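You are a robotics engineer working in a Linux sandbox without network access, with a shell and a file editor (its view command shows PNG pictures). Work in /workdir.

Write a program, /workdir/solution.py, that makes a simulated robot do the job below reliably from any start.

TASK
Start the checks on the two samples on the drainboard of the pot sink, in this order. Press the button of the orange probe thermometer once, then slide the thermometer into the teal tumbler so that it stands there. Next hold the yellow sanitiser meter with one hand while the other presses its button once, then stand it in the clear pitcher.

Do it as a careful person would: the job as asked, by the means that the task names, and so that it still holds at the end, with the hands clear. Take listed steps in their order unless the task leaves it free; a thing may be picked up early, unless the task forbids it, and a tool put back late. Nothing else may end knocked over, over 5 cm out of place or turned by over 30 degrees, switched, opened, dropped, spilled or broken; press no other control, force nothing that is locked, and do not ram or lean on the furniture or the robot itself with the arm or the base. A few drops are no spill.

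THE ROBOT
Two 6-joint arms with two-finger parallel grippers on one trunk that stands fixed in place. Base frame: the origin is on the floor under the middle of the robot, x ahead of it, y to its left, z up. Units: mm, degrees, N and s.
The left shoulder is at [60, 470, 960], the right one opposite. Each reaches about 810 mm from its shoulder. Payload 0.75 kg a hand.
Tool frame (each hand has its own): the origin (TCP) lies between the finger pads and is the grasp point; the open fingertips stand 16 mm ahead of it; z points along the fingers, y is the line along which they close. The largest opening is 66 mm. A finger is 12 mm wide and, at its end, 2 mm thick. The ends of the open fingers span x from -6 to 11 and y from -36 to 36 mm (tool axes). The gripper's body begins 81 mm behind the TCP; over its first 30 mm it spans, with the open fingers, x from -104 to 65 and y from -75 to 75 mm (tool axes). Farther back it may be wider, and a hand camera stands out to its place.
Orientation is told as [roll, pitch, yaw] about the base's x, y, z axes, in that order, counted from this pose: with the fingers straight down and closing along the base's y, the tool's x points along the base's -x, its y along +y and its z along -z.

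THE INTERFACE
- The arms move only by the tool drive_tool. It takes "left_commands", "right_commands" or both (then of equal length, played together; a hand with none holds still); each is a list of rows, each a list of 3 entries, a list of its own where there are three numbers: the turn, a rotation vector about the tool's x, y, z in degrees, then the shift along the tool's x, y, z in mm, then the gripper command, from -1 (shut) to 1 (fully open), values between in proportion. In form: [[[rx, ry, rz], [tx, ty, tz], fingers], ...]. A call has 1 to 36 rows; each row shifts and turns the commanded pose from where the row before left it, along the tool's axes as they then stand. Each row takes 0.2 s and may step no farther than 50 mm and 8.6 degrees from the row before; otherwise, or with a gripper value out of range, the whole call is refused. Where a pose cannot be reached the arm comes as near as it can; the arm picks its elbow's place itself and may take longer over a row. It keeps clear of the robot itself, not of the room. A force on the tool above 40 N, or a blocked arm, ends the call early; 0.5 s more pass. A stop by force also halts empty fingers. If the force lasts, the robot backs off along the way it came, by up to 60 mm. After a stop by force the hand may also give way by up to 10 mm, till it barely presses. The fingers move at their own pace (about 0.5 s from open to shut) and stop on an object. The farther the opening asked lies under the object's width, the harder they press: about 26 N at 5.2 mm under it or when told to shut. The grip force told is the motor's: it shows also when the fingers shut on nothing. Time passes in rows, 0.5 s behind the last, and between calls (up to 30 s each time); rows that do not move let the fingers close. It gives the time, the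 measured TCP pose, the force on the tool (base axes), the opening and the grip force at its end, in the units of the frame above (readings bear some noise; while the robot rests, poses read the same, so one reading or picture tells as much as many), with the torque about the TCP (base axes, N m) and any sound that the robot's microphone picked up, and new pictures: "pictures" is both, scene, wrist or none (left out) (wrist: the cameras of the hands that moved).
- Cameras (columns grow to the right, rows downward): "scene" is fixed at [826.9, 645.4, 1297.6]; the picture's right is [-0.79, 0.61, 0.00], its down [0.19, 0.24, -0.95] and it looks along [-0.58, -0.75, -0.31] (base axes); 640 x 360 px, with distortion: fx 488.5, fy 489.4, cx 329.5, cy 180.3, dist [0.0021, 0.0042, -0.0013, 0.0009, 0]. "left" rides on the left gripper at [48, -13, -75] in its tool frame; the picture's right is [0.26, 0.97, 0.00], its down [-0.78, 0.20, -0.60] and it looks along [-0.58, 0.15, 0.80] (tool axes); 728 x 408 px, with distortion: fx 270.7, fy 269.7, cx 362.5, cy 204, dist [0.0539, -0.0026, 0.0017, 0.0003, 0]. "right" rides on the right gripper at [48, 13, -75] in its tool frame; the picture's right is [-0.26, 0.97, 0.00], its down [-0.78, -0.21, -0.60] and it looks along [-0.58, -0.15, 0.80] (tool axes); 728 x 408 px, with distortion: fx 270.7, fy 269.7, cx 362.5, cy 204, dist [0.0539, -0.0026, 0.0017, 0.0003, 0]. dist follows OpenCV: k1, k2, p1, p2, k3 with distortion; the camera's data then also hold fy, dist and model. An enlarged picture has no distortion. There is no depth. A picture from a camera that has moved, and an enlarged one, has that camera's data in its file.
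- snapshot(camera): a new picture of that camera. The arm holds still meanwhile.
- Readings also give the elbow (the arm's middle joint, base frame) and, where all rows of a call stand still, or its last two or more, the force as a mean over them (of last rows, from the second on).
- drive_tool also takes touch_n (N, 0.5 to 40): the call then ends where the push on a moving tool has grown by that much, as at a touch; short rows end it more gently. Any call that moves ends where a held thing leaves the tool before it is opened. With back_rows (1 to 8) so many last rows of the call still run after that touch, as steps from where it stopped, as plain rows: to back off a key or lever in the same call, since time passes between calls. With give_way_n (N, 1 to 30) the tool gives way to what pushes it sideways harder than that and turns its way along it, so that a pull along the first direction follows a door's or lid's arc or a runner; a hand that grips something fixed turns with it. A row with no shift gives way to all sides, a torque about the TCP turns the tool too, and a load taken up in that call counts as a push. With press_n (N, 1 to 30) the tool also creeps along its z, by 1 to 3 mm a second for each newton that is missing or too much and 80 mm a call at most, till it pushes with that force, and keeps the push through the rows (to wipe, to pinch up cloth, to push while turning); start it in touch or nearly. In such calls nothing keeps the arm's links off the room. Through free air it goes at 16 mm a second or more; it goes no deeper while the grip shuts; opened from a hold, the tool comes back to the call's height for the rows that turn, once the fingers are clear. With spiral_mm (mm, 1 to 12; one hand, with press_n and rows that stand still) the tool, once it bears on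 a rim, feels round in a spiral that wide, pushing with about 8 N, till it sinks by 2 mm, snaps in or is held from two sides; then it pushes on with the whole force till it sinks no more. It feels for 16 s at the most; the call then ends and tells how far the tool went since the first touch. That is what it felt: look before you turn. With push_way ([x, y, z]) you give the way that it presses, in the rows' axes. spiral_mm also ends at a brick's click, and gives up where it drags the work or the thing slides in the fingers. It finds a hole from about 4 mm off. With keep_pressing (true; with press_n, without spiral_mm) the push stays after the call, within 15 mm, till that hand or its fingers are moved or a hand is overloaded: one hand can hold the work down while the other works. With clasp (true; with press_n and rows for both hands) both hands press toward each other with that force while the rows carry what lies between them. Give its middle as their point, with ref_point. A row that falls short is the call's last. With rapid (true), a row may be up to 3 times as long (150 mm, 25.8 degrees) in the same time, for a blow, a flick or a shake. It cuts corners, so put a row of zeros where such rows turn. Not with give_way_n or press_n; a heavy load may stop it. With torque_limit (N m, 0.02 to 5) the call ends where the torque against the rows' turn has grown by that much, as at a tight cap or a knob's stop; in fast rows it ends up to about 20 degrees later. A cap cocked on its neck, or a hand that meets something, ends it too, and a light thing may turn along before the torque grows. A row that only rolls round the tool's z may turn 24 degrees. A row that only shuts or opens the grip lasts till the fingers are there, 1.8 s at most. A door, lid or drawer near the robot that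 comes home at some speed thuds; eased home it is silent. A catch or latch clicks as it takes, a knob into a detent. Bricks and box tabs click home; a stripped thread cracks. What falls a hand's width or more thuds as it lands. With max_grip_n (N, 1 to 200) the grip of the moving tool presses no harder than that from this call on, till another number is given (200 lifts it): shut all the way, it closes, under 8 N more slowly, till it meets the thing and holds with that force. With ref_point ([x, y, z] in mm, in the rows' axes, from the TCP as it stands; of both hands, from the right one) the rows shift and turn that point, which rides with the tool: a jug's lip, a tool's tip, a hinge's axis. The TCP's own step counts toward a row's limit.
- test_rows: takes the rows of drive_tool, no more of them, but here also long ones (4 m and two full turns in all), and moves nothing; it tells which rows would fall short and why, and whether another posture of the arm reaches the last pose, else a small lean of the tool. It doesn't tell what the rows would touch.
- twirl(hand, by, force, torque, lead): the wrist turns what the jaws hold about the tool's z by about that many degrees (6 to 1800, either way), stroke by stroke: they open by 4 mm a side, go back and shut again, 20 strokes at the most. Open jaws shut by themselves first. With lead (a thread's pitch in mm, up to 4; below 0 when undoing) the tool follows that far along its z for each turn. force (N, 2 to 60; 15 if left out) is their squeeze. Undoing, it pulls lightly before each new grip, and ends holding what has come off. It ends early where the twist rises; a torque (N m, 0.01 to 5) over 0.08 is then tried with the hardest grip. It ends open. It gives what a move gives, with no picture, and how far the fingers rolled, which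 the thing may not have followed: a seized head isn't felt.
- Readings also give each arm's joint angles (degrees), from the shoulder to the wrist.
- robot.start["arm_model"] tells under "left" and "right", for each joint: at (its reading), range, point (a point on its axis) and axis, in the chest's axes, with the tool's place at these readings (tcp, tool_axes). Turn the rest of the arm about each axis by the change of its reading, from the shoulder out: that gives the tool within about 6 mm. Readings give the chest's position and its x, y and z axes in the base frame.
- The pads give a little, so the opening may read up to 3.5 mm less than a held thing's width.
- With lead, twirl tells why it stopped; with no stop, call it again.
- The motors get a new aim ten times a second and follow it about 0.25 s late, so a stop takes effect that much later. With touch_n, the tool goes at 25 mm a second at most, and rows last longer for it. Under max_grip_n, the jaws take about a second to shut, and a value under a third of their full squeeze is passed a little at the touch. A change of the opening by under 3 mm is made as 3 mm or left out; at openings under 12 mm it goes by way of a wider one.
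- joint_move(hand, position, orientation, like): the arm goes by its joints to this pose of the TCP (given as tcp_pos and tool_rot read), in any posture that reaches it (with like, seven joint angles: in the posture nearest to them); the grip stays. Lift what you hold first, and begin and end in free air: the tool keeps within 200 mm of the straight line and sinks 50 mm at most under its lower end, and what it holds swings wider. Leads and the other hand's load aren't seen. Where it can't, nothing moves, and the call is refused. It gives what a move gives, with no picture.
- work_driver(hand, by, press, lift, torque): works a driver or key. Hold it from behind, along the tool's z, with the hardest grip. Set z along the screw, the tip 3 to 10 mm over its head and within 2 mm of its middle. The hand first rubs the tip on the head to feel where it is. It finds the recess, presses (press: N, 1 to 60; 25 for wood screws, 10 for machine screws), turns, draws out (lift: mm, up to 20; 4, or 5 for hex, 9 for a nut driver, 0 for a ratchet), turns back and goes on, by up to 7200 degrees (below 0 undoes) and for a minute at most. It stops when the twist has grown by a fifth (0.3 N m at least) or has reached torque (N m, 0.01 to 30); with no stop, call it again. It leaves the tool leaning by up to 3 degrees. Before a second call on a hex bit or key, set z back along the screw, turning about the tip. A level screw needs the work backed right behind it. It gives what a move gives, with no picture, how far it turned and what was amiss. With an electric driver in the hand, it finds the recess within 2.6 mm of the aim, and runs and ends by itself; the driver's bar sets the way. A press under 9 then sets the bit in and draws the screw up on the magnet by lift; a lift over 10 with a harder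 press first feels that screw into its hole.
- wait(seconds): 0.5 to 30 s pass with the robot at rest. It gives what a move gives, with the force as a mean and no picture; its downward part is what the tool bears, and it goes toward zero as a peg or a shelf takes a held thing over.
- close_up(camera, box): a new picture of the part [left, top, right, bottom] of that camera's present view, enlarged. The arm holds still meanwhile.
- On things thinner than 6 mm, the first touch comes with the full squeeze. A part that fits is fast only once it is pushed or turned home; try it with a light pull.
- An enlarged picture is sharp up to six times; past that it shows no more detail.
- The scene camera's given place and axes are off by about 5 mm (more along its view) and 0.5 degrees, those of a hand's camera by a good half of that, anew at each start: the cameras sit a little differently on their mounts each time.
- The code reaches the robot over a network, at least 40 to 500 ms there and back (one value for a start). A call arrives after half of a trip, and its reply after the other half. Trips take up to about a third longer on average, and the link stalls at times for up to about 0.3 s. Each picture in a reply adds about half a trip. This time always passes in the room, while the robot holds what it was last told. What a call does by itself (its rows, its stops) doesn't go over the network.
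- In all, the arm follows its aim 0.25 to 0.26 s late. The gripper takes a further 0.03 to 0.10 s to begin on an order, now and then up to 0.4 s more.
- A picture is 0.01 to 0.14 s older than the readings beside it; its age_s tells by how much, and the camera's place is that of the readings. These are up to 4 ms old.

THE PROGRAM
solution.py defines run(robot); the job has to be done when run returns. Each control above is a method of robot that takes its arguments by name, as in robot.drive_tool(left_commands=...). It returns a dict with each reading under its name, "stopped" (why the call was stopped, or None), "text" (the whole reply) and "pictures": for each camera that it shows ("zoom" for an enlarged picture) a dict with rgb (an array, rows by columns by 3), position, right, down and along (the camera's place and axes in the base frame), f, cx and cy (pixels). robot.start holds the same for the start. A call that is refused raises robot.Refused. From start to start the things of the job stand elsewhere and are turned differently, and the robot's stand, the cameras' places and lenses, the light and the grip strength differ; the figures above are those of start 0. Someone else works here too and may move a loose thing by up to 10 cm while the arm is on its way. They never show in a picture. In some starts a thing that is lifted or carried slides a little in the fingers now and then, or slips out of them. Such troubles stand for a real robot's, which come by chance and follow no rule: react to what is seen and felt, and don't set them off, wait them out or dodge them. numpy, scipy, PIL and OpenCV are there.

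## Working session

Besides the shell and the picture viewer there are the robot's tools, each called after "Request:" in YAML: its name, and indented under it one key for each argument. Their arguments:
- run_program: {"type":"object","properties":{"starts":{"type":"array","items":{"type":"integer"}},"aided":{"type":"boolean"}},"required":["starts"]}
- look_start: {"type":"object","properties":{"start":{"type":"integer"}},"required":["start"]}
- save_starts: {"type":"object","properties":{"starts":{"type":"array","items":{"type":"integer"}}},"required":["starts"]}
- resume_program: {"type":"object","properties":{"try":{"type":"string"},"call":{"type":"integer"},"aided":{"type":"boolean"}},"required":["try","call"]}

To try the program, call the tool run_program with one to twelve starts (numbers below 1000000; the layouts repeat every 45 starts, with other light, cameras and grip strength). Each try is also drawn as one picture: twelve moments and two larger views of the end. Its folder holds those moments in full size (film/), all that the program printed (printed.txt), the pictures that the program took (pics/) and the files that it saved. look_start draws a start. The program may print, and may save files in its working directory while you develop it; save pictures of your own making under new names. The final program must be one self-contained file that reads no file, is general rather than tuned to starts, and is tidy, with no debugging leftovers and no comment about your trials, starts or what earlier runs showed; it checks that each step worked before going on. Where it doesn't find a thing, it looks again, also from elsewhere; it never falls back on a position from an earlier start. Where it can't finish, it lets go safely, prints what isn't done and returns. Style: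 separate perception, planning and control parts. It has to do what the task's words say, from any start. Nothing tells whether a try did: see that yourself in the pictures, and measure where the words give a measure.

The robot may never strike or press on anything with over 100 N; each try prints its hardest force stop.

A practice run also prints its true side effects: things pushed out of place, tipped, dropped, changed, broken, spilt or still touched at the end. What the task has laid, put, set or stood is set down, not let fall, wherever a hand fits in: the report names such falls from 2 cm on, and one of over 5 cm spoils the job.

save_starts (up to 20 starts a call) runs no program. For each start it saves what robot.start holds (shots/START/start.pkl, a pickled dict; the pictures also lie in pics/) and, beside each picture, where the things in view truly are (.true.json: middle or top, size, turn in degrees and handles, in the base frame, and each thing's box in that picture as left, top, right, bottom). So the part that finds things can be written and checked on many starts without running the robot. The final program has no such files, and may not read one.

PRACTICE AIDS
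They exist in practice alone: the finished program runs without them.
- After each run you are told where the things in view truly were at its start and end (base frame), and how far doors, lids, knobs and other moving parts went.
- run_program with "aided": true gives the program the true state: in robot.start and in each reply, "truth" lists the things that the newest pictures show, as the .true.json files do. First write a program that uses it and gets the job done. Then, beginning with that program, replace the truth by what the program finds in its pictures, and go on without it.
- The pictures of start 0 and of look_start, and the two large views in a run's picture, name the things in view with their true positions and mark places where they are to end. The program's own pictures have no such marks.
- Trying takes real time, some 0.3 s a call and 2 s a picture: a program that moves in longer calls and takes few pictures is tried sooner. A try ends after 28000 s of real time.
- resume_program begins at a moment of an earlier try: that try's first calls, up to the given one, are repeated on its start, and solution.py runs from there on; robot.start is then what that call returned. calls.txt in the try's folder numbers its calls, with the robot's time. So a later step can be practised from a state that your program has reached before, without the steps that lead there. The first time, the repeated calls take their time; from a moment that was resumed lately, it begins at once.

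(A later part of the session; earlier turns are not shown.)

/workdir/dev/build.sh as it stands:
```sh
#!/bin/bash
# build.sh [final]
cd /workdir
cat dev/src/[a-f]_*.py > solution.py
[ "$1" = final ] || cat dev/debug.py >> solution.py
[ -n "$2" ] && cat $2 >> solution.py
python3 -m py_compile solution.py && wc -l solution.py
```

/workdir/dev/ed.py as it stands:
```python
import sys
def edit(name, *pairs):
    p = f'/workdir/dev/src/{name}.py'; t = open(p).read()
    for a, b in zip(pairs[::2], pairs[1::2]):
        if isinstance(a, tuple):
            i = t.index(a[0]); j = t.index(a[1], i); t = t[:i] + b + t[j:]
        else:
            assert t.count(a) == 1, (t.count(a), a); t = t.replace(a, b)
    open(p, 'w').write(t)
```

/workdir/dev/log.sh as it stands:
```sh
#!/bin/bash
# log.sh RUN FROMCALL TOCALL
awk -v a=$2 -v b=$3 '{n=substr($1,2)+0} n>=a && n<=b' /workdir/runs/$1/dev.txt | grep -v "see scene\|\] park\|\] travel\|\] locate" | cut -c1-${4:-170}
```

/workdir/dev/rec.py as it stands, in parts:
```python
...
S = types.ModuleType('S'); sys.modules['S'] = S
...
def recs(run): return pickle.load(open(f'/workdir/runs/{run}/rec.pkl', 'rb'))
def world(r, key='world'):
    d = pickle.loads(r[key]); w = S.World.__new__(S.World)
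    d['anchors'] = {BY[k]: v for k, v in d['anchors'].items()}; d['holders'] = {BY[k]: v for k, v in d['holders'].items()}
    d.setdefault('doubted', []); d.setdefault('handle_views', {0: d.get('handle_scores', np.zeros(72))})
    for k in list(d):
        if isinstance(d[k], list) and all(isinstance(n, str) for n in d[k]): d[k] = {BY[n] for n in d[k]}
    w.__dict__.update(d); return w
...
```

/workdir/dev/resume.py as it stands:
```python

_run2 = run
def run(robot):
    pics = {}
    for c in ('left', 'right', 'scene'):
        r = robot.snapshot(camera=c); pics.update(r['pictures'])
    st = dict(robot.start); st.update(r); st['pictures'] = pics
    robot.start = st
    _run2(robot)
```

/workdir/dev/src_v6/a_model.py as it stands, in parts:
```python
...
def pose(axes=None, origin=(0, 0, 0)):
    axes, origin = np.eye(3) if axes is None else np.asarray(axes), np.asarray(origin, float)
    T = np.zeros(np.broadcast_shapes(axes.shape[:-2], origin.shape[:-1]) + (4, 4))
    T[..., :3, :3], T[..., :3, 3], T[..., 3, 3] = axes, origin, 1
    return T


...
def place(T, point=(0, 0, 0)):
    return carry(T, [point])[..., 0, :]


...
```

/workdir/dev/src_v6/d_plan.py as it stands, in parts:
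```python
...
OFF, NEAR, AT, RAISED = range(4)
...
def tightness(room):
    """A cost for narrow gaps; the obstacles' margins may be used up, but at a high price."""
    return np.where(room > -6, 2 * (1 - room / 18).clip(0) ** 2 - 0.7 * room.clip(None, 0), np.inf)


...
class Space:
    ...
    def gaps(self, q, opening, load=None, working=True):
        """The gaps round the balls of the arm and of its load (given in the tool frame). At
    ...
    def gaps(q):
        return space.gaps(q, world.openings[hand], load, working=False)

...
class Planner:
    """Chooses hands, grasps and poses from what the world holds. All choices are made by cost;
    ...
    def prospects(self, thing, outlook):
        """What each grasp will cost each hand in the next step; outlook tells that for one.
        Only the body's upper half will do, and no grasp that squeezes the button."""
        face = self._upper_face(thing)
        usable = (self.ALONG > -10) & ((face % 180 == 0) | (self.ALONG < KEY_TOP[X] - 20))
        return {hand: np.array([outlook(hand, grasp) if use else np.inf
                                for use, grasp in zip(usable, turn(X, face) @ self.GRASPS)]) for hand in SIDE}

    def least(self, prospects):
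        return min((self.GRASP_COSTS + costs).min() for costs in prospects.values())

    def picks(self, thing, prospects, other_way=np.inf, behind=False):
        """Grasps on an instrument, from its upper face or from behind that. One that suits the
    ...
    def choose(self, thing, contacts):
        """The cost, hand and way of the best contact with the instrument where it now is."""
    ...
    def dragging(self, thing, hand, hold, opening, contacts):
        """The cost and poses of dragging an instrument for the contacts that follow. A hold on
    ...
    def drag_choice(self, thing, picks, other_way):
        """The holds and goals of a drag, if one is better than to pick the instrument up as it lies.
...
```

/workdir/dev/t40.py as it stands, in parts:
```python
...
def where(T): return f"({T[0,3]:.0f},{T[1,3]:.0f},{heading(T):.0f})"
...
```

```bash
cd /workdir/dev; cat > /tmp/e.py <<'EOF'
from ed import edit
edit('d_plan',
"""    Fingers that lie flatter than 45 degrees get little grip on it.\"\"\"
""",
"""    Fingers that lie flatter than 45 degrees grip it only with their outer side.\"\"\"
""",
"""    flat = contacts.ways[:, AT, Z, Z] > -np.sqrt(0.5)
    costs = contacts.costs["left"] + tightness(gaps.min(-1) - 15) + 1 + 6 * flat
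""",
"""    up = abs(contacts.ways[:, AT, Z, :3])
    grips = (up[:, Z] > np.sqrt(0.5)) | (up[:, Y] > 0.76)
    costs = np.where(grips, contacts.costs["left"] + tightness(gaps.min(-1) - 15) + 1, np.inf)
""")
EOF
PYTHONPATH=. python3 /tmp/e.py; cat > t95.py <<'EOF'
from rec import *
import time
from functools import partial
for run,n in (('047_start244',42),('047_start239',49),('040_start153',42),('041_start153',42),('042_start153',25)):
    R=recs(run); r=[x for x in R if x['n']<=n][-1]; w=world(r,'after')
    pics={c:[x for x in R if x['cam']==c][0]['pic'] for c in S.SIDE}
    P=S.Planner(w,pics); th=S.THERMOMETER
    ins=partial(P.insertion,th,S.TUMBLER); t0=time.time()
    pr=P.prospects(th,lambda h,g: ins(h,g)[0]); ow=2.5+P.least(pr); picks=P.picks(th,pr,ow)
    ch=P.drag_choice(th,picks,ow)
    if ch:
        c,h,way=P.choose(th,ch[0]); d=P.dragging(th,h,way[S.AT],ch[0].openings[S.AT],ch[1])
        print(run,S.place(w.pose(th)),round(c,1),h,way[S.AT][2,:3].round(2).tolist(),round(d[0],1),S.place(d[1][-1]),ch[1] is picks,round(time.time()-t0))
    else: print(run,S.place(w.pose(th)),None)
EOF
python3 t95.py; cat fuzz3.py | head -40
```

```text
047_start244 [626.9  26.1 904. ] 6.7 left [0.14, 0.81, -0.57] 9.1 [566.9  56.1 904. ] True 2
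047_start239 [632.6 -50.  904. ] 6.9 right [-0.14, 0.81, -0.57] 6.7 [542.6 -20.  904. ] True 2
040_start153 [737.1 168.9 904. ] 6.6 left [-0.14, -0.81, -0.57] 5.1 [647.1 138.9 904. ] False 2
041_start153 [738.2 169.1 904. ] 6.7 left [-0.14, -0.81, -0.57] 5.2 [648.2 139.1 904. ] False 2
042_start153 [736.8 169.6 904. ] 6.6 left [-0.14, -0.81, -0.57] 5.1 [646.8 139.6 904. ] False 2
"""one instrument moved by 60..100 mm, from the far layouts outward too"""
from fuzz import *
def moved(seed):
    rng = np.random.default_rng(seed); s = [2, 3, 5, 18, 20, 27, 31, 34, 26, 21, 14, 33, 0, 15][seed % 14]; w = true_world(s)
    th = THERMOMETER; T0 = w.pose(th)
    for _ in range(400):
        r = rng.uniform(70, 100); a = rng.uniform(-1.6, 1.6)
        w.put_on_board(th, shift(r * np.cos(a), r * np.sin(a)) @ T0 @ turn(Z, rng.normal() * 15))
        if not clash(w, th): break
    else: w.put_on_board(th, T0)
    return w, rng
if __name__ == '__main__':
  for seed in map(int, sys.argv[1:]):
    w, rng = moved(seed); d = Fuzz(w); d.rng, d.last = rng, None; t0 = time.time()
    lay = ' '.join(where(w.pose(t)) for t in THINGS)
    import io, contextlib
    with contextlib.redirect_stdout(io.StringIO()): d.work()
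    print(seed, 'OK' if d.finished else 'FAIL', lay, *filter(None, d.out), f'{time.time() - t0:.0f}s', flush=True)
```

```bash
cd /workdir/dev; ./build.sh debug dev/resume.py; grep -n "TROUBLE\|press thermo\|stand thermo" ../runs/037_start153/dev.txt | head -6 | cut -c1-100; (timeout 560 python3 fuzz3.py $(seq 0 41) > /tmp/f3a.txt &  timeout 560 python3 fuzz3.py $(seq 42 83) > /tmp/f3b.txt; wait); cat /tmp/f3a.txt /tmp/f3b.txt | awk '{print $2}' | sort | uniq -c; grep -h FAIL /tmp/f3[ab].txt | cut -c1-220
```

```text
2267 solution.py
74:[27 47] press thermometer
88:[34 63] TROUBLE the thermometer is not where it was
103:[40 79] press thermometer
134:[55 111] stand thermometer tumbler
145:[55 111] TROUBLE no hand gets at the thermometer
154:[56 111] stand thermometer tumbler
      3 FAIL
     63 OK
1 FAIL (478,251,0) (728,138,74) (438,22,-42) (609,-138,0) P l3.5 t55 j45 !no hand gets at the thermometer! !no hand gets at the thermometer! !no hand gets at the thermometer! 4s
52 FAIL (472,140,0) (665,-65,107) (354,42,74) (391,-307,0) !no hand gets at the thermometer! !no hand gets at the thermometer! !no hand gets at the thermometer! 21s
57 FAIL (478,251,0) (736,185,90) (438,22,-42) (609,-138,0) P l4.4 t55 !no hand gets at the thermometer! !no hand gets at the thermometer! !no hand gets at the thermometer! 3s
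```

Request:
resume_program:
  try: "037_start153"
  call: 54
  aided: true

```text
start 153: the program ran to its end; ended at 501 s after 192 calls; force stops 0; side effects: none; picture: runs/050_start153/film.png
truly, at the start (base frame, mm): probe thermometer on key middle [697.0, 239.0, 922.0], slid to -0.0 (shut 0.0, open 4.0); probe thermometer middle [633.0, 172.0, 904.0], turned -44.0 degrees; teal cup top [356.0, 272.0, 897.0], turned -171.0 degrees; sanitiser meter middle [460.0, 192.0, 904.0], turned 180.0 degrees; sanitiser meter on key middle [460.0, 95.0, 922.0], slid to -0.0 (shut 0.0, open 4.0); pitcher sink top [391.0, -20.0, 897.0], turned -85.0 degrees; tumbler middle [356.0, 272.0, 956.0], turned -171.0 degrees; pitcher middle [394.0, -52.0, 977.0], turned -85.0 degrees
truly, at the end (base frame, mm): probe thermometer on key middle [379.0, 280.0, 1102.0], slid to -0.0 (shut 0.0, open 4.0); probe thermometer middle [368.0, 277.0, 1009.0], turned -75.0 degrees; teal cup top [356.0, 272.0, 897.0], turned -171.0 degrees; sanitiser meter middle [379.0, -24.0, 1004.0], turned 109.0 degrees; sanitiser meter on key middle [349.0, -35.0, 1097.0], slid to -0.0 (shut 0.0, open 4.0); pitcher sink top [391.0, -20.0, 897.0], turned -85.0 degrees; tumbler middle [356.0, 272.0, 956.0], turned -171.0 degrees; pitcher middle [394.0, -52.0, 977.0], turned -85.0 degrees
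truly, parts that move: probe thermometer on key slides from 0 (shut) to 4 (open) mm: -0 at the start, -0 to 3.9 on the way, -0 at the end; sanitiser meter on key slides from 0 (shut) to 4 (open) mm: -0 at the start, -0 to 4 on the way, -0 at the end
```

Request:
resume_program:
  try: "047_start244"
  call: 41
  aided: true

```text
start 244: the program ran to its end; ended at 381 s after 136 calls; force stops 0; side effects: none; picture: runs/051_start244/film.png
truly, at the start (base frame, mm): probe thermometer on key middle [574.0, 133.0, 922.0], slid to -0.0 (shut 0.0, open 4.0); probe thermometer middle [538.0, 48.0, 904.0], turned -23.0 degrees; teal cup top [484.0, 248.0, 897.0], turned 130.0 degrees; sanitiser meter middle [430.0, 52.0, 904.0], turned 180.0 degrees; sanitiser meter on key middle [430.0, -45.0, 922.0], slid to -0.0 (shut 0.0, open 4.0); pitcher sink top [445.0, -166.0, 897.0], turned 2.0 degrees; pitcher middle [477.0, -165.0, 977.0], turned 2.0 degrees; tumbler middle [484.0, 248.0, 956.0], turned 130.0 degrees
truly, at the end (base frame, mm): probe thermometer on key middle [506.0, 254.0, 1103.0], slid to -0.0 (shut 0.0, open 4.0); probe thermometer middle [496.0, 252.0, 1009.0], turned -73.0 degrees; teal cup top [484.0, 248.0, 897.0], turned 130.0 degrees; sanitiser meter middle [432.0, -166.0, 1004.0], turned -87.0 degrees; sanitiser meter on key middle [369.0, -171.0, 1079.0], slid to -0.0 (shut 0.0, open 4.0); tumbler middle [484.0, 248.0, 956.0], turned 130.0 degrees; pitcher middle [475.0, -165.0, 977.0], turned 2.0 degrees
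truly, parts that move: probe thermometer on key slides from 0 (shut) to 4 (open) mm: -0 at the start, -0 to 2.2 on the way, -0 at the end; sanitiser meter on key slides from 0 (shut) to 4 (open) mm: -0 at the start, -0 to 2.6 on the way, -0 at the end
```

Request:
resume_program:
  try: "047_start239"
  call: 31
  aided: true

```text
start 239: the program ran to its end; ended at 355 s after 155 calls; force stops 0; side effects: none; picture: runs/052_start239/film.png
truly, at the start (base frame, mm): probe thermometer on key middle [568.0, -53.0, 922.0], slid to -0.0 (shut 0.0, open 4.0); probe thermometer middle [596.0, -141.0, 904.0], turned 18.0 degrees; teal cup top [472.0, 140.0, 897.0], turned -117.0 degrees; sanitiser meter middle [337.0, -17.0, 904.0], turned -16.0 degrees; sanitiser meter on key middle [364.0, 76.0, 922.0], slid to -0.0 (shut 0.0, open 4.0); tumbler middle [472.0, 140.0, 956.0], turned -117.0 degrees; pitcher middle [364.0, -290.0, 977.0], turned 148.0 degrees
truly, at the end (base frame, mm): probe thermometer on key middle [495.0, 144.0, 1103.0], slid to -0.0 (shut 0.0, open 4.0); probe thermometer middle [484.0, 143.0, 1009.0], turned -75.0 degrees; teal cup top [472.0, 140.0, 897.0], turned -116.0 degrees; sanitiser meter middle [393.0, -295.0, 1004.0], turned -13.0 degrees; sanitiser meter on key middle [404.0, -264.0, 1097.0], slid to -0.0 (shut 0.0, open 4.0); pitcher middle [364.0, -290.0, 977.0], turned 148.0 degrees; tumbler middle [472.0, 140.0, 956.0], turned -116.0 degrees
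truly, parts that move: probe thermometer on key slides from 0 (shut) to 4 (open) mm: -0 at the start, -0 to 2.9 on the way, -0 at the end; sanitiser meter on key slides from 0 (shut) to 4 (open) mm: -0 at the start, -0 to 3.5 on the way, -0 at the end
Trouble: the right hand does not get to its place
```

```bash
cd /workdir/dev; n=$(grep -m1 "does not get" ../runs/052_start239/dev.txt | sed 's/^\[\([0-9]*\).*/\1/'); ./log.sh 052_start239 $((n-12)) $((n+26)) 140 | grep -v "see .* \(meter\|pitcher\|tumbler\)"| head -60
```

```text
[10 0] press thermometer
[10 0]   choose right 2.4 tip[ 34.6 -27.   -2.8] b15 s-26 w59 A-90
[10 0]   choose right 2.4 tip[ 34.6 -27.   -2.8] b15 s-26 w59 A-90
[11 67]   drive r 2 [ 282.2 -349.6 1207.3] q [ 16 -26  89  16  99 -36] F 2 w 1.1   
[12 75]   drive r 35 [ 560.   -30.9 1010.2] q [ 49  38  58 -42  45  73] F 20 w 1.1   
[13 75]   see right thermometer True  (q0.85 d[-17  -7  14   2   0  -2] ok) err [7.5 3.6 0. ] [ 7.1  3.  -0. ]
[14 76]   drive r 3 [ 575.   -38.9 1018.9] q [ 48  39  54 -41  48  72] F 26 w 1.1   
[14 76]   settled 1.5 [-0.6  0.  -1.3 -0.4 -0.3 -0.1]
[15 78]   drive r 7 [583.6 -39.  968.8] q [ 48  43  56 -44  43  77] F 8 w 1.1   
[16 79]   drive r 2 [585.3 -36.7 973.5] q [ 48  43  55 -44  44  77] F 20 w 1.1   
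[16 79]   settled 1.8 [-1.5 -0.2  1.1  0.1 -0.1  0.1]
[17 79]   see right thermometer True  (q0.83 d[ 0  0 -1  2  0  0] ok) err [7.7 3.9 0. ] [ 7.2  3.3 -0. ]
[18 81]   drive r 5 [610.  -27.4 953.6] q [ 46  51  45 -41  44  73] F 28 w 1.1   
[19 82]   drive r 2 [612.  -29.1 952.8] q [ 46  51  44 -40  45  71] F 28 w 1.1   
[20 83]   drive r 2 [611.5 -31.1 949.8] q [ 46  51  44 -40  45  72] F 6 w 1.1   
[21 84]   drive r 2 [611.6 -31.  944.9] q [ 46  52  44 -41  45  72] F 22 w 1.1   
[21 84] TROUBLE the right hand does not get to its place
[21 84] next_step
[22 85]   drive r 2 [611.7 -30.7 943.8] q [ 46  52  44 -41  45  72] F 26 w 1.1   
[23 89]   drive r 14 [ 574.7  -36.9 1021.1] q [ 48  40  52 -40  48  71] F 9 w 1.1   
[24 96]   drive r 34 [ 285.1 -351.6 1210.2] q [ 16 -26  89  16  99 -36] F 13 w 1.1   
[25 98]   drive r 2 [ 284.7 -351.7 1210.2] q [ 16 -26  89  16  99 -36] F 2 w 65.9   
[26 98] press thermometer
[26 98]   choose right 3.3 tip[ 34.  -27.1  -2.8] b0 s22 w-50 B-90
[26 98]   choose right 3.3 tip[ 34.  -27.1  -2.8] b0 s22 w-50 B-90
[27 100]   drive r 2 [ 284.7 -351.8 1210.3] q [ 16 -26  89  16  99 -36] F 5 w 2.2   
[28 108]   drive r 36 [ 574.2  -74.2 1028. ] q [  42   30   67  -24   36 -105] F 18 w 2.2   
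[29 109]   drive r 5 [ 576.1  -48.4 1011.3] q [  43   34   65  -26   32 -110] F 17 w 2.2   
[30 109]   see right thermometer True  (q0.94 d[-1  5 -3  2 -1  0] ok) err [7.7 3.3 0. ] [ 7.3  2.7 -0.1]
[30 109]   settled 4.7 [ 3.3 -2.8  0.5  0.4  1.1 -0.5]
[31 112]   drive r 7 [581.2 -47.6 962.5] q [  43   37   68  -30   27 -105] F 6 w 2.2   
[31 112]   settled 1.9 [-0.4  1.9 -0.1 -0.2  0.  -0.3]
[32 112]   see right thermometer True  (q0.91 d[-1  1  0  1  0  0] ok) err [7.4 2.9 0. ] [ 7.   2.3 -0. ]
[33 114]   drive r 5 [604.8 -32.8 942.2] q [  42   44   59  -27   28 -108] F 25 w 2.2   
[33 114]   settled 1.5 [-1.5  0.1  0.1  0.1  0.   0.1]
[34 114]   drive r 2 [605.6 -33.6 934.3] q [  42   45   58  -27   28 -108] F 6 w 2.2   
[35 116]   drive r 2 [606.2 -33.7 933. ] q [  42   45   59  -27   27 -108] F 8 w 1.8   
[36 116]   drive r 2 [606.  -32.7 933.7] q [  42   45   59  -28   27 -106] F 7 w 1.8   
[37 118]   drive r 2 [605.7 -32.7 931. ] q [  42   45   60  -28   26 -107] F 8 w 1.8 click  
[38 119]   drive r 4 [606.1 -33.8 946.6] q [  42   44   58  -26   29 -109] F 9 w 2.2   
[39 122]   drive r 12 [ 573.4  -50.9 1006.7] q [  43   33   66  -25   32 -110] F 8 w 2.2   
[39 122] next_step
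[40 130]   drive r 36 [ 308.3 -341.4 1203.1] q [ 17 -23  88  15  95 -41] F 14 w 2.2   
[41 131]   drive r 5 [ 281.4 -350.4 1209.4] q [ 15 -26  89  17  99 -37] F 12 w 2.2   
[42 134]   drive r 2 [ 281.4 -350.7 1209.2] q [ 15 -26  89  17  99 -36] F 3 w 65.9   
[43 134] stand thermometer tumbler
[43 134]   choose None inf 
[43 134]   choose None inf 
[43 134]   choose right 7.6 tip[-7.2 -8.3 -1.1] b15 s-36 w1 A-90
[43 134] drag thermometer
[43 134]   choose right 7.6 tip[-7.2 -8.3 -1.1] b15 s-36 w1 A-90
[44 137]   drive r 2 [ 281.3 -350.6 1209.3] q [ 15 -26  89  17  99 -36] F 3 w 1.8   
[45 144]   drive r 36 [ 578.1 -151.7 1044.8] q [ 40  26  69 -33  50 107] F 18 w 1.8   
[46 148]   drive r 12 [591.9 -81.1 996.1] q [ 44  36  65 -43  40 134] F 6 w 1.8   
[47 148]   see right thermometer True  (q0.85 d[-1  0  4  3 -2  1] ok) err [8.1 2.9 0. ] [ 7.9  2.5 -0. ]
[47 148]   settled 1.9 [ 1.  -1.7  0.  -0.5 -0.1 -0.1]
```

```bash
cd /workdir/dev; ./build.sh debug
```

```text
2258 solution.py
```

Request:
run_program:
  starts: [250,251,252,253,254,255,256,258,259,270,271,272]
  aided: true

```text
start 250: the program ran to its end; ended at 296 s after 149 calls; force stops 0; side effects: none; picture: runs/053_start250/film.png
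truly, at the start (base frame, mm): probe thermometer on key middle [455.0, 151.0, 922.0], slid to -0.0 (shut 0.0, open 4.0); probe thermometer middle [546.0, 136.0, 904.0], turned 81.0 degrees; teal cup top [463.0, 239.0, 897.0], turned 76.0 degrees; sanitiser meter middle [383.0, 92.0, 904.0], turned 180.0 degrees; sanitiser meter on key middle [383.0, -5.0, 922.0], slid to -0.0 (shut 0.0, open 4.0); pitcher middle [415.0, -130.0, 977.0], turned 0.0 degrees; tumbler middle [463.0, 239.0, 956.0], turned 76.0 degrees
truly, at the end (base frame, mm): probe thermometer on key middle [465.0, 215.0, 1103.0], slid to -0.0 (shut 0.0, open 4.0); probe thermometer middle [467.0, 226.0, 1009.0], turned -160.0 degrees; teal cup top [463.0, 239.0, 897.0], turned 76.0 degrees; sanitiser meter middle [381.0, -119.0, 1004.0], turned -177.0 degrees; sanitiser meter on key middle [378.0, -55.0, 1079.0], slid to -0.0 (shut 0.0, open 4.0); tumbler middle [463.0, 239.0, 956.0], turned 76.0 degrees; pitcher middle [415.0, -130.0, 977.0], turned 0.0 degrees
truly, parts that move: probe thermometer on key slides from 0 (shut) to 4 (open) mm: -0 at the start, -0 to 2.7 on the way, -0 at the end; sanitiser meter on key slides from 0 (shut) to 4 (open) mm: -0 at the start, -0 to 2.7 on the way, -0 at the end
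Trouble: the thermometer's button did not click

start 251: the program ran to its end; ended at 373 s after 173 calls; force stops 0; side effects: none; picture: runs/053_start251/film.png
truly, at the start (base frame, mm): probe thermometer on key middle [554.0, 313.0, 922.0], slid to -0.0 (shut 0.0, open 4.0); probe thermometer middle [533.0, 223.0, 904.0], turned -13.0 degrees; teal cup top [424.0, 343.0, 897.0], turned 13.0 degrees; sanitiser meter middle [431.0, 142.0, 904.0], turned 180.0 degrees; sanitiser meter on key middle [431.0, 45.0, 922.0], slid to -0.0 (shut 0.0, open 4.0); tumbler middle [424.0, 343.0, 956.0], turned 13.0 degrees
truly, at the end (base frame, mm): probe thermometer on key middle [429.0, 320.0, 1102.0], slid to -0.0 (shut 0.0, open 4.0); probe thermometer middle [426.0, 331.0, 1009.0], turned -168.0 degrees; teal cup top [424.0, 343.0, 897.0], turned 13.0 degrees; sanitiser meter middle [544.0, -124.0, 1004.0], turned 151.0 degrees; sanitiser meter on key middle [527.0, -151.0, 1097.0], slid to -0.0 (shut 0.0, open 4.0); tumbler middle [424.0, 343.0, 956.0], turned 13.0 degrees; pitcher middle [564.0, -85.0, 977.0], turned 63.0 degrees
truly, parts that move: probe thermometer on key slides from 0 (shut) to 4 (open) mm: -0 at the start, -0 to 3.9 on the way, -0 at the end; sanitiser meter on key slides from 0 (shut) to 4 (open) mm: -0 at the start, -0 to 3.8 on the way, -0 at the end
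Trouble: the left arm stopped: stopped in row 7 (left hand): the held thing left the tool; the commanded pose is now the measured one
Trouble: the left arm stopped: stopped in row 7 (left hand): the held thing left the tool; the commanded pose is now the measured one

start 252: the program ran to its end; ended at 378 s after 182 calls; force stops 0; side effects: none; picture: runs/053_start252/film.png
truly, at the start (base frame, mm): probe thermometer on key middle [626.0, -142.0, 922.0], slid to -0.0 (shut 0.0, open 4.0); probe thermometer middle [559.0, -78.0, 904.0], turned -134.0 degrees; teal cup top [422.0, 134.0, 897.0], turned 170.0 degrees; sanitiser meter middle [380.0, -132.0, 904.0], turned 180.0 degrees; sanitiser meter on key middle [380.0, -229.0, 922.0], slid to -0.0 (shut 0.0, open 4.0); tumbler middle [422.0, 134.0, 956.0], turned 170.0 degrees; pitcher middle [412.0, -354.0, 977.0], turned 0.0 degrees
truly, at the end (base frame, mm): probe thermometer on key middle [430.0, 157.0, 1102.0], slid to -0.0 (shut 0.0, open 4.0); probe thermometer middle [427.0, 146.0, 1009.0], turned -15.0 degrees; sanitiser meter middle [386.0, -345.0, 1004.0], turned -32.0 degrees; sanitiser meter on key middle [404.0, -317.0, 1097.0], slid to -0.0 (shut 0.0, open 4.0); pitcher middle [412.0, -354.0, 977.0], turned 0.0 degrees; tumbler middle [422.0, 134.0, 956.0], turned 170.0 degrees
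truly, parts that move: probe thermometer on key slides from 0 (shut) to 4 (open) mm: -0 at the start, -0 to 4 on the way, -0 at the end; sanitiser meter on key slides from 0 (shut) to 4 (open) mm: -0 at the start, -0 to 4 on the way, -0 at the end
Trouble: the thermometer is not where it was

start 253: the program ran to its end; ended at 373 s after 149 calls; force stops 0; side effects: none; picture: runs/053_start253/film.png
truly, at the start (base frame, mm): probe thermometer on key middle [510.0, 96.0, 922.0], slid to -0.0 (shut 0.0, open 4.0); probe thermometer middle [602.0, 102.0, 904.0], turned 94.0 degrees; sanitiser meter middle [485.0, -28.0, 904.0], turned 75.0 degrees; sanitiser meter on key middle [392.0, -3.0, 922.0], slid to -0.0 (shut 0.0, open 4.0); pitcher middle [554.0, -188.0, 977.0], turned -20.0 degrees; tumbler middle [522.0, 211.0, 956.0], turned -178.0 degrees
truly, at the end (base frame, mm): probe thermometer on key middle [540.0, 196.0, 1102.0], slid to -0.0 (shut 0.0, open 4.0); probe thermometer middle [532.0, 203.0, 1009.0], turned -132.0 degrees; teal cup top [522.0, 211.0, 897.0], turned -178.0 degrees; sanitiser meter middle [531.0, -167.0, 1004.0], turned 150.0 degrees; sanitiser meter on key middle [564.0, -112.0, 1079.0], slid to -0.0 (shut 0.0, open 4.0); tumbler middle [522.0, 211.0, 956.0], turned -178.0 degrees; pitcher middle [554.0, -188.0, 977.0], turned -20.0 degrees
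truly, parts that move: probe thermometer on key slides from 0 (shut) to 4 (open) mm: -0 at the start, -0 to 3 on the way, -0 at the end; sanitiser meter on key slides from 0 (shut) to 4 (open) mm: -0 at the start, -0 to 2.8 on the way, -0 at the end
Trouble: the meter is not where it was

start 254: the program ran to its end; ended at 276 s after 136 calls; force stops 0; side effects: none; picture: runs/053_start254/film.png
truly, at the start (base frame, mm): probe thermometer on key middle [484.0, 19.0, 922.0], slid to -0.0 (shut 0.0, open 4.0); probe thermometer middle [525.0, 103.0, 904.0], turned 154.0 degrees; teal cup top [353.0, 149.0, 897.0], turned -66.0 degrees; sanitiser meter middle [355.0, -30.0, 904.0], turned 147.0 degrees; sanitiser meter on key middle [303.0, -111.0, 922.0], slid to -0.0 (shut 0.0, open 4.0); pitcher middle [412.0, -223.0, 977.0], turned 0.0 degrees; tumbler middle [353.0, 149.0, 956.0], turned -66.0 degrees; glass rinser star middle [380.0, 1110.0, 909.0], slid to -0.0 (shut 0.0, open 8.0)
truly, at the end (base frame, mm): probe thermometer on key middle [375.0, 148.0, 1103.0], slid to -0.0 (shut 0.0, open 4.0); probe thermometer middle [365.0, 150.0, 1009.0], turned -89.0 degrees; teal cup top [353.0, 149.0, 897.0], turned -66.0 degrees; sanitiser meter middle [391.0, -222.0, 1004.0], turned -87.0 degrees; sanitiser meter on key middle [423.0, -220.0, 1097.0], slid to -0.0 (shut 0.0, open 4.0); pitcher middle [412.0, -223.0, 977.0], turned 0.0 degrees; tumbler middle [353.0, 149.0, 956.0], turned -66.0 degrees
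truly, parts that move: probe thermometer on key slides from 0 (shut) to 4 (open) mm: -0 at the start, -0 to 3.2 on the way, -0 at the end; sanitiser meter on key slides from 0 (shut) to 4 (open) mm: -0 at the start, -0 to 2.9 on the way, -0 at the end; glass rinser star slides from 0 (shut) to 8 (open) mm: -0 at the start, -0 to -0 on the way, -0 at the end

start 255: the program ran to its end; ended at 444 s after 185 calls; force stops 0; side effects: none; picture: runs/053_start255/film.png
truly, at the start (base frame, mm): probe thermometer on key middle [533.0, -77.0, 922.0], slid to -0.0 (shut 0.0, open 4.0); probe thermometer middle [542.0, 15.0, 904.0], turned 174.0 degrees; teal cup top [390.0, 184.0, 897.0], turned -137.0 degrees; sanitiser meter middle [296.0, -29.0, 904.0], turned -177.0 degrees; sanitiser meter on key middle [302.0, -125.0, 922.0], slid to -0.0 (shut 0.0, open 4.0); pitcher middle [412.0, -254.0, 977.0], turned 0.0 degrees; tumbler middle [390.0, 184.0, 956.0], turned -137.0 degrees
truly, at the end (base frame, mm): probe thermometer on key middle [382.0, 161.0, 1103.0], slid to -0.0 (shut 0.0, open 4.0); probe thermometer middle [386.0, 171.0, 1009.0], turned 170.0 degrees; teal cup top [390.0, 184.0, 897.0], turned -138.0 degrees; sanitiser meter middle [377.0, -242.0, 1004.0], turned 16.0 degrees; sanitiser meter on key middle [368.0, -211.0, 1097.0], slid to -0.0 (shut 0.0, open 4.0); pitcher middle [412.0, -254.0, 977.0], turned 0.0 degrees; tumbler middle [390.0, 184.0, 956.0], turned -138.0 degrees
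truly, parts that move: probe thermometer on key slides from 0 (shut) to 4 (open) mm: -0 at the start, -0 to 2.7 on the way, -0 at the end; sanitiser meter on key slides from 0 (shut) to 4 (open) mm: -0 at the start, -0 to 3.7 on the way, -0 at the end

start 256: the program ran to its end; ended at 313 s after 154 calls; force stops 0; side effects: none; picture: runs/053_start256/film.png
truly, at the start (base frame, mm): probe thermometer on key middle [642.0, 147.0, 922.0], slid to -0.0 (shut 0.0, open 4.0); probe thermometer middle [642.0, 54.0, 904.0], turned 0.0 degrees; teal cup top [511.0, 241.0, 897.0], turned -113.0 degrees; sanitiser meter middle [343.0, 130.0, 904.0], turned 165.0 degrees; sanitiser meter on key middle [317.0, 37.0, 922.0], slid to -0.0 (shut 0.0, open 4.0); pitcher middle [369.0, -132.0, 977.0], turned -2.0 degrees; tumbler middle [511.0, 241.0, 956.0], turned -113.0 degrees
truly, at the end (base frame, mm): probe thermometer on key middle [535.0, 239.0, 1103.0], slid to -0.0 (shut 0.0, open 4.0); probe thermometer middle [524.0, 239.0, 1009.0], turned -104.0 degrees; teal cup top [511.0, 241.0, 897.0], turned -113.0 degrees; sanitiser meter middle [326.0, -131.0, 1004.0], turned -91.0 degrees; sanitiser meter on key middle [262.0, -130.0, 1079.0], slid to -0.0 (shut 0.0, open 4.0); pitcher middle [369.0, -132.0, 977.0], turned -2.0 degrees; tumbler middle [511.0, 241.0, 956.0], turned -113.0 degrees
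truly, parts that move: probe thermometer on key slides from 0 (shut) to 4 (open) mm: -0 at the start, -0 to 4 on the way, -0 at the end; sanitiser meter on key slides from 0 (shut) to 4 (open) mm: -0 at the start, -0 to 2.5 on the way, -0 at the end

start 258: the program ran to its end; ended at 314 s after 156 calls; force stops 0; side effects: none; picture: runs/053_start258/film.png
truly, at the start (base frame, mm): probe thermometer on key middle [587.0, 112.0, 922.0], slid to -0.0 (shut 0.0, open 4.0); probe thermometer middle [571.0, 21.0, 904.0], turned -10.0 degrees; teal cup top [316.0, 221.0, 897.0], turned 50.0 degrees; sanitiser meter middle [422.0, 51.0, 904.0], turned 4.0 degrees; sanitiser meter on key middle [415.0, 147.0, 922.0], slid to -0.0 (shut 0.0, open 4.0); tumbler middle [316.0, 221.0, 956.0], turned 50.0 degrees; pitcher middle [388.0, -210.0, 977.0], turned -57.0 degrees
truly, at the end (base frame, mm): probe thermometer on key middle [340.0, 225.0, 1102.0], slid to -0.0 (shut 0.0, open 4.0); probe thermometer middle [328.0, 224.0, 1009.0], turned -82.0 degrees; teal cup top [316.0, 221.0, 897.0], turned 50.0 degrees; sanitiser meter middle [383.0, -185.0, 1004.0], turned -93.0 degrees; sanitiser meter on key middle [415.0, -186.0, 1097.0], slid to -0.0 (shut 0.0, open 4.0); tumbler middle [316.0, 221.0, 956.0], turned 50.0 degrees; pitcher middle [389.0, -210.0, 977.0], turned -57.0 degrees
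truly, parts that move: probe thermometer on key slides from 0 (shut) to 4 (open) mm: -0 at the start, -0 to 3.3 on the way, -0 at the end; sanitiser meter on key slides from 0 (shut) to 4 (open) mm: -0 at the start, -0 to 2.3 on the way, -0 at the end
Trouble: the left arm stopped: stopped in row 18 (left hand): the held thing left the tool; the commanded pose is now the measured one

start 259: the program ran to its end; ended at 300 s after 146 calls; force stops 0; side effects: none; picture: runs/053_start259/film.png
truly, at the start (base frame, mm): probe thermometer on key middle [623.0, 146.0, 922.0], slid to -0.0 (shut 0.0, open 4.0); probe thermometer middle [594.0, 58.0, 904.0], turned -18.0 degrees; teal cup top [330.0, 261.0, 897.0], turned -162.0 degrees; sanitiser meter middle [397.0, 33.0, 904.0], turned -101.0 degrees; sanitiser meter on key middle [492.0, 15.0, 922.0], slid to -0.0 (shut 0.0, open 4.0); pitcher middle [412.0, -142.0, 977.0], turned 0.0 degrees; tumbler middle [330.0, 261.0, 956.0], turned -162.0 degrees
truly, at the end (base frame, mm): probe thermometer on key middle [352.0, 272.0, 1102.0], slid to -0.0 (shut 0.0, open 4.0); probe thermometer middle [342.0, 268.0, 1009.0], turned -66.0 degrees; teal cup top [331.0, 261.0, 897.0], turned -162.0 degrees; sanitiser meter middle [382.0, -130.0, 1004.0], turned -13.0 degrees; sanitiser meter on key middle [391.0, -99.0, 1097.0], slid to -0.0 (shut 0.0, open 4.0); tumbler middle [331.0, 261.0, 956.0], turned -162.0 degrees; pitcher middle [412.0, -142.0, 977.0], turned 0.0 degrees
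truly, parts that move: probe thermometer on key slides from 0 (shut) to 4 (open) mm: -0 at the start, -0 to 3 on the way, -0 at the end; sanitiser meter on key slides from 0 (shut) to 4 (open) mm: -0 at the start, -0 to 4 on the way, -0 at the end

start 270: the program ran to its end; ended at 325 s after 168 calls; force stops 0; side effects: none; picture: runs/053_start270/film.png
truly, at the start (base frame, mm): probe thermometer on key middle [553.0, -213.0, 922.0], slid to -0.0 (shut 0.0, open 4.0); probe thermometer middle [586.0, -127.0, 904.0], turned 159.0 degrees; teal cup top [333.0, 206.0, 897.0], turned 26.0 degrees; sanitiser meter middle [381.0, -34.0, 904.0], turned 35.0 degrees; sanitiser meter on key middle [326.0, 46.0, 922.0], slid to -0.0 (shut 0.0, open 4.0); pitcher middle [412.0, -240.0, 977.0], turned 0.0 degrees; tumbler middle [333.0, 206.0, 956.0], turned 26.0 degrees
truly, at the end (base frame, mm): probe thermometer on key middle [335.0, 149.0, 1092.0], slid to -0.0 (shut 0.0, open 4.0); probe thermometer middle [334.0, 193.0, 1009.0], turned 2.0 degrees; teal cup top [333.0, 206.0, 897.0], turned 26.0 degrees; sanitiser meter middle [382.0, -228.0, 1004.0], turned -12.0 degrees; sanitiser meter on key middle [391.0, -197.0, 1097.0], slid to -0.0 (shut 0.0, open 4.0); pitcher middle [412.0, -240.0, 977.0], turned 0.0 degrees; tumbler middle [333.0, 206.0, 956.0], turned 26.0 degrees
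truly, parts that move: probe thermometer on key slides from 0 (shut) to 4 (open) mm: -0 at the start, -0 to 4 on the way, -0 at the end; sanitiser meter on key slides from 0 (shut) to 4 (open) mm: -0 at the start, -0 to 4 on the way, -0 at the end

start 271: the program ran to its end; ended at 382 s after 194 calls; force stops 0; side effects: none; picture: runs/053_start271/film.png
truly, at the start (base frame, mm): probe thermometer on key middle [514.0, 250.0, 922.0], slid to -0.0 (shut 0.0, open 4.0); probe thermometer middle [554.0, 166.0, 904.0], turned 26.0 degrees; teal cup top [392.0, 332.0, 897.0], turned -180.0 degrees; sanitiser meter middle [423.0, 99.0, 904.0], turned 178.0 degrees; sanitiser meter on key middle [420.0, 3.0, 922.0], slid to -0.0 (shut 0.0, open 4.0); pitcher sink top [418.0, -120.0, 897.0], turned 9.0 degrees; pitcher middle [450.0, -115.0, 977.0], turned 9.0 degrees; tumbler middle [392.0, 332.0, 956.0], turned -180.0 degrees
truly, at the end (base frame, mm): probe thermometer on key middle [386.0, 291.0, 1098.0], slid to -0.0 (shut 0.0, open 4.0); probe thermometer middle [395.0, 322.0, 1010.0], turned -66.0 degrees; teal cup top [392.0, 332.0, 897.0], turned -179.0 degrees; sanitiser meter middle [418.0, -108.0, 1004.0], turned -12.0 degrees; sanitiser meter on key middle [425.0, -76.0, 1097.0], slid to -0.0 (shut 0.0, open 4.0); tumbler middle [392.0, 332.0, 956.0], turned -179.0 degrees; pitcher middle [450.0, -115.0, 977.0], turned 9.0 degrees
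truly, parts that move: probe thermometer on key slides from 0 (shut) to 4 (open) mm: -0 at the start, -0 to 3.8 on the way, -0 at the end; sanitiser meter on key slides from 0 (shut) to 4 (open) mm: -0 at the start, -0 to 3.8 on the way, -0 at the end
Trouble: the left arm stopped: stopped in row 8 (left hand): the held thing left the tool; the commanded pose is now the measured one
Trouble: the left arm stopped: stopped in row 32 (left hand): the held thing left the tool; the commanded pose is now the measured one
Trouble: the left hand does not see the thermometer
Trouble: the left arm stopped: stopped in row 11 (left hand): the held thing left the tool; the commanded pose is now the measured one

start 272: the program ran to its end; ended at 401 s after 172 calls; force stops 0; side effects: none; picture: runs/053_start272/film.png
truly, at the start (base frame, mm): probe thermometer on key middle [644.0, -196.0, 922.0], slid to -0.0 (shut 0.0, open 4.0); probe thermometer middle [552.0, -202.0, 904.0], turned -86.0 degrees; teal cup top [441.0, 94.0, 897.0], turned 101.0 degrees; sanitiser meter middle [427.0, -33.0, 904.0], turned -67.0 degrees; sanitiser meter on key middle [516.0, 4.0, 922.0], slid to -0.0 (shut 0.0, open 4.0); pitcher middle [412.0, -322.0, 977.0], turned 0.0 degrees; tumbler middle [441.0, 94.0, 956.0], turned 101.0 degrees
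truly, at the end (base frame, mm): probe thermometer on key middle [463.0, 106.0, 1103.0], slid to -0.0 (shut 0.0, open 4.0); probe thermometer middle [453.0, 100.0, 1009.0], turned -71.0 degrees; teal cup top [442.0, 94.0, 897.0], turned 102.0 degrees; sanitiser meter middle [385.0, -311.0, 1005.0], turned 148.0 degrees; sanitiser meter on key middle [420.0, -258.0, 1079.0], slid to -0.0 (shut 0.0, open 4.0); pitcher sink top [380.0, -322.0, 897.0], turned 0.0 degrees; pitcher middle [412.0, -322.0, 977.0], turned 0.0 degrees; tumbler middle [442.0, 94.0, 956.0], turned 102.0 degrees
truly, parts that move: probe thermometer on key slides from 0 (shut) to 4 (open) mm: -0 at the start, -0 to 4 on the way, -0 at the end; sanitiser meter on key slides from 0 (shut) to 4 (open) mm: -0 at the start, -0 to 3.3 on the way, -0 at the end
Trouble: the right arm stopped: stopped in row 10 (right hand): the held thing left the tool; the commanded pose is now the measured one
Trouble: the right arm stopped: stopped in row 7 (right hand): the held thing left the tool; the commanded pose is now the measured one
```

```bash
cd /workdir && dev/build.sh final && grep -n "pickle\|truth\|dev.txt\|open(" solution.py; wc solution.py; python3 -c "import solution"; head -60 solution.py
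```

```text
2176 solution.py
  2176  12388 104776 solution.py
"""Start the checks on the two samples on the drainboard.

The thermometer's button is pressed and the thermometer is stood in the tumbler. Then one hand
holds the meter up while the other presses its button, and the meter is stood in the pitcher.

Parts: models, perception, planning, control, job. Units are mm and degrees. A pose is a 4 x 4
matrix in the base frame; most geometric functions also take stacks of poses.
"""
from collections import Counter
from copy import deepcopy
from dataclasses import dataclass
from functools import cached_property, partial
from itertools import product

import cv2
import numpy as np
from scipy.sparse.csgraph import dijkstra
from scipy.spatial.distance import cdist
from scipy.spatial.transform import Rotation

# ======================================================================================
# Models: geometry, the robot and the things
# ======================================================================================

X, Y, Z = 0, 1, 2
UP = np.array([0.0, 0.0, 1.0])


def pose(axes=None, origin=(0, 0, 0)):
    axes, origin = np.eye(3) if axes is None else np.asarray(axes), np.asarray(origin, float)
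    T = np.zeros(np.broadcast_shapes(axes.shape[:-2], origin.shape[:-1]) + (4, 4))
    T[..., :3, :3], T[..., :3, 3], T[..., 3, 3] = axes, origin, 1
    return T


def shift(x=0, y=0, z=0):
    return pose(origin=np.stack(np.broadcast_arrays(x, y, z), -1))


def turn(axis, degrees):
    angle = np.radians(degrees)
    i, j = (axis + 1) % 3, (axis + 2) % 3
    T = np.tile(np.eye(4), np.shape(angle) + (1, 1))
    T[..., i, i] = T[..., j, j] = np.cos(angle)
    T[..., j, i], T[..., i, j] = np.sin(angle), -np.sin(angle)
    return T


def inverse(T):
    axes = np.swapaxes(T[..., :3, :3], -1, -2)
    return pose(axes, -(axes @ T[..., :3, 3:])[..., 0])


def carry(T, points):
    """Points given in the frame T, in the frame that T is given in."""
    return np.asarray(points, float) @ np.swapaxes(T[..., :3, :3], -1, -2) + T[..., None, :3, 3]


def place(T, point=(0, 0, 0)):
    return carry(T, [point])[..., 0, :]
```

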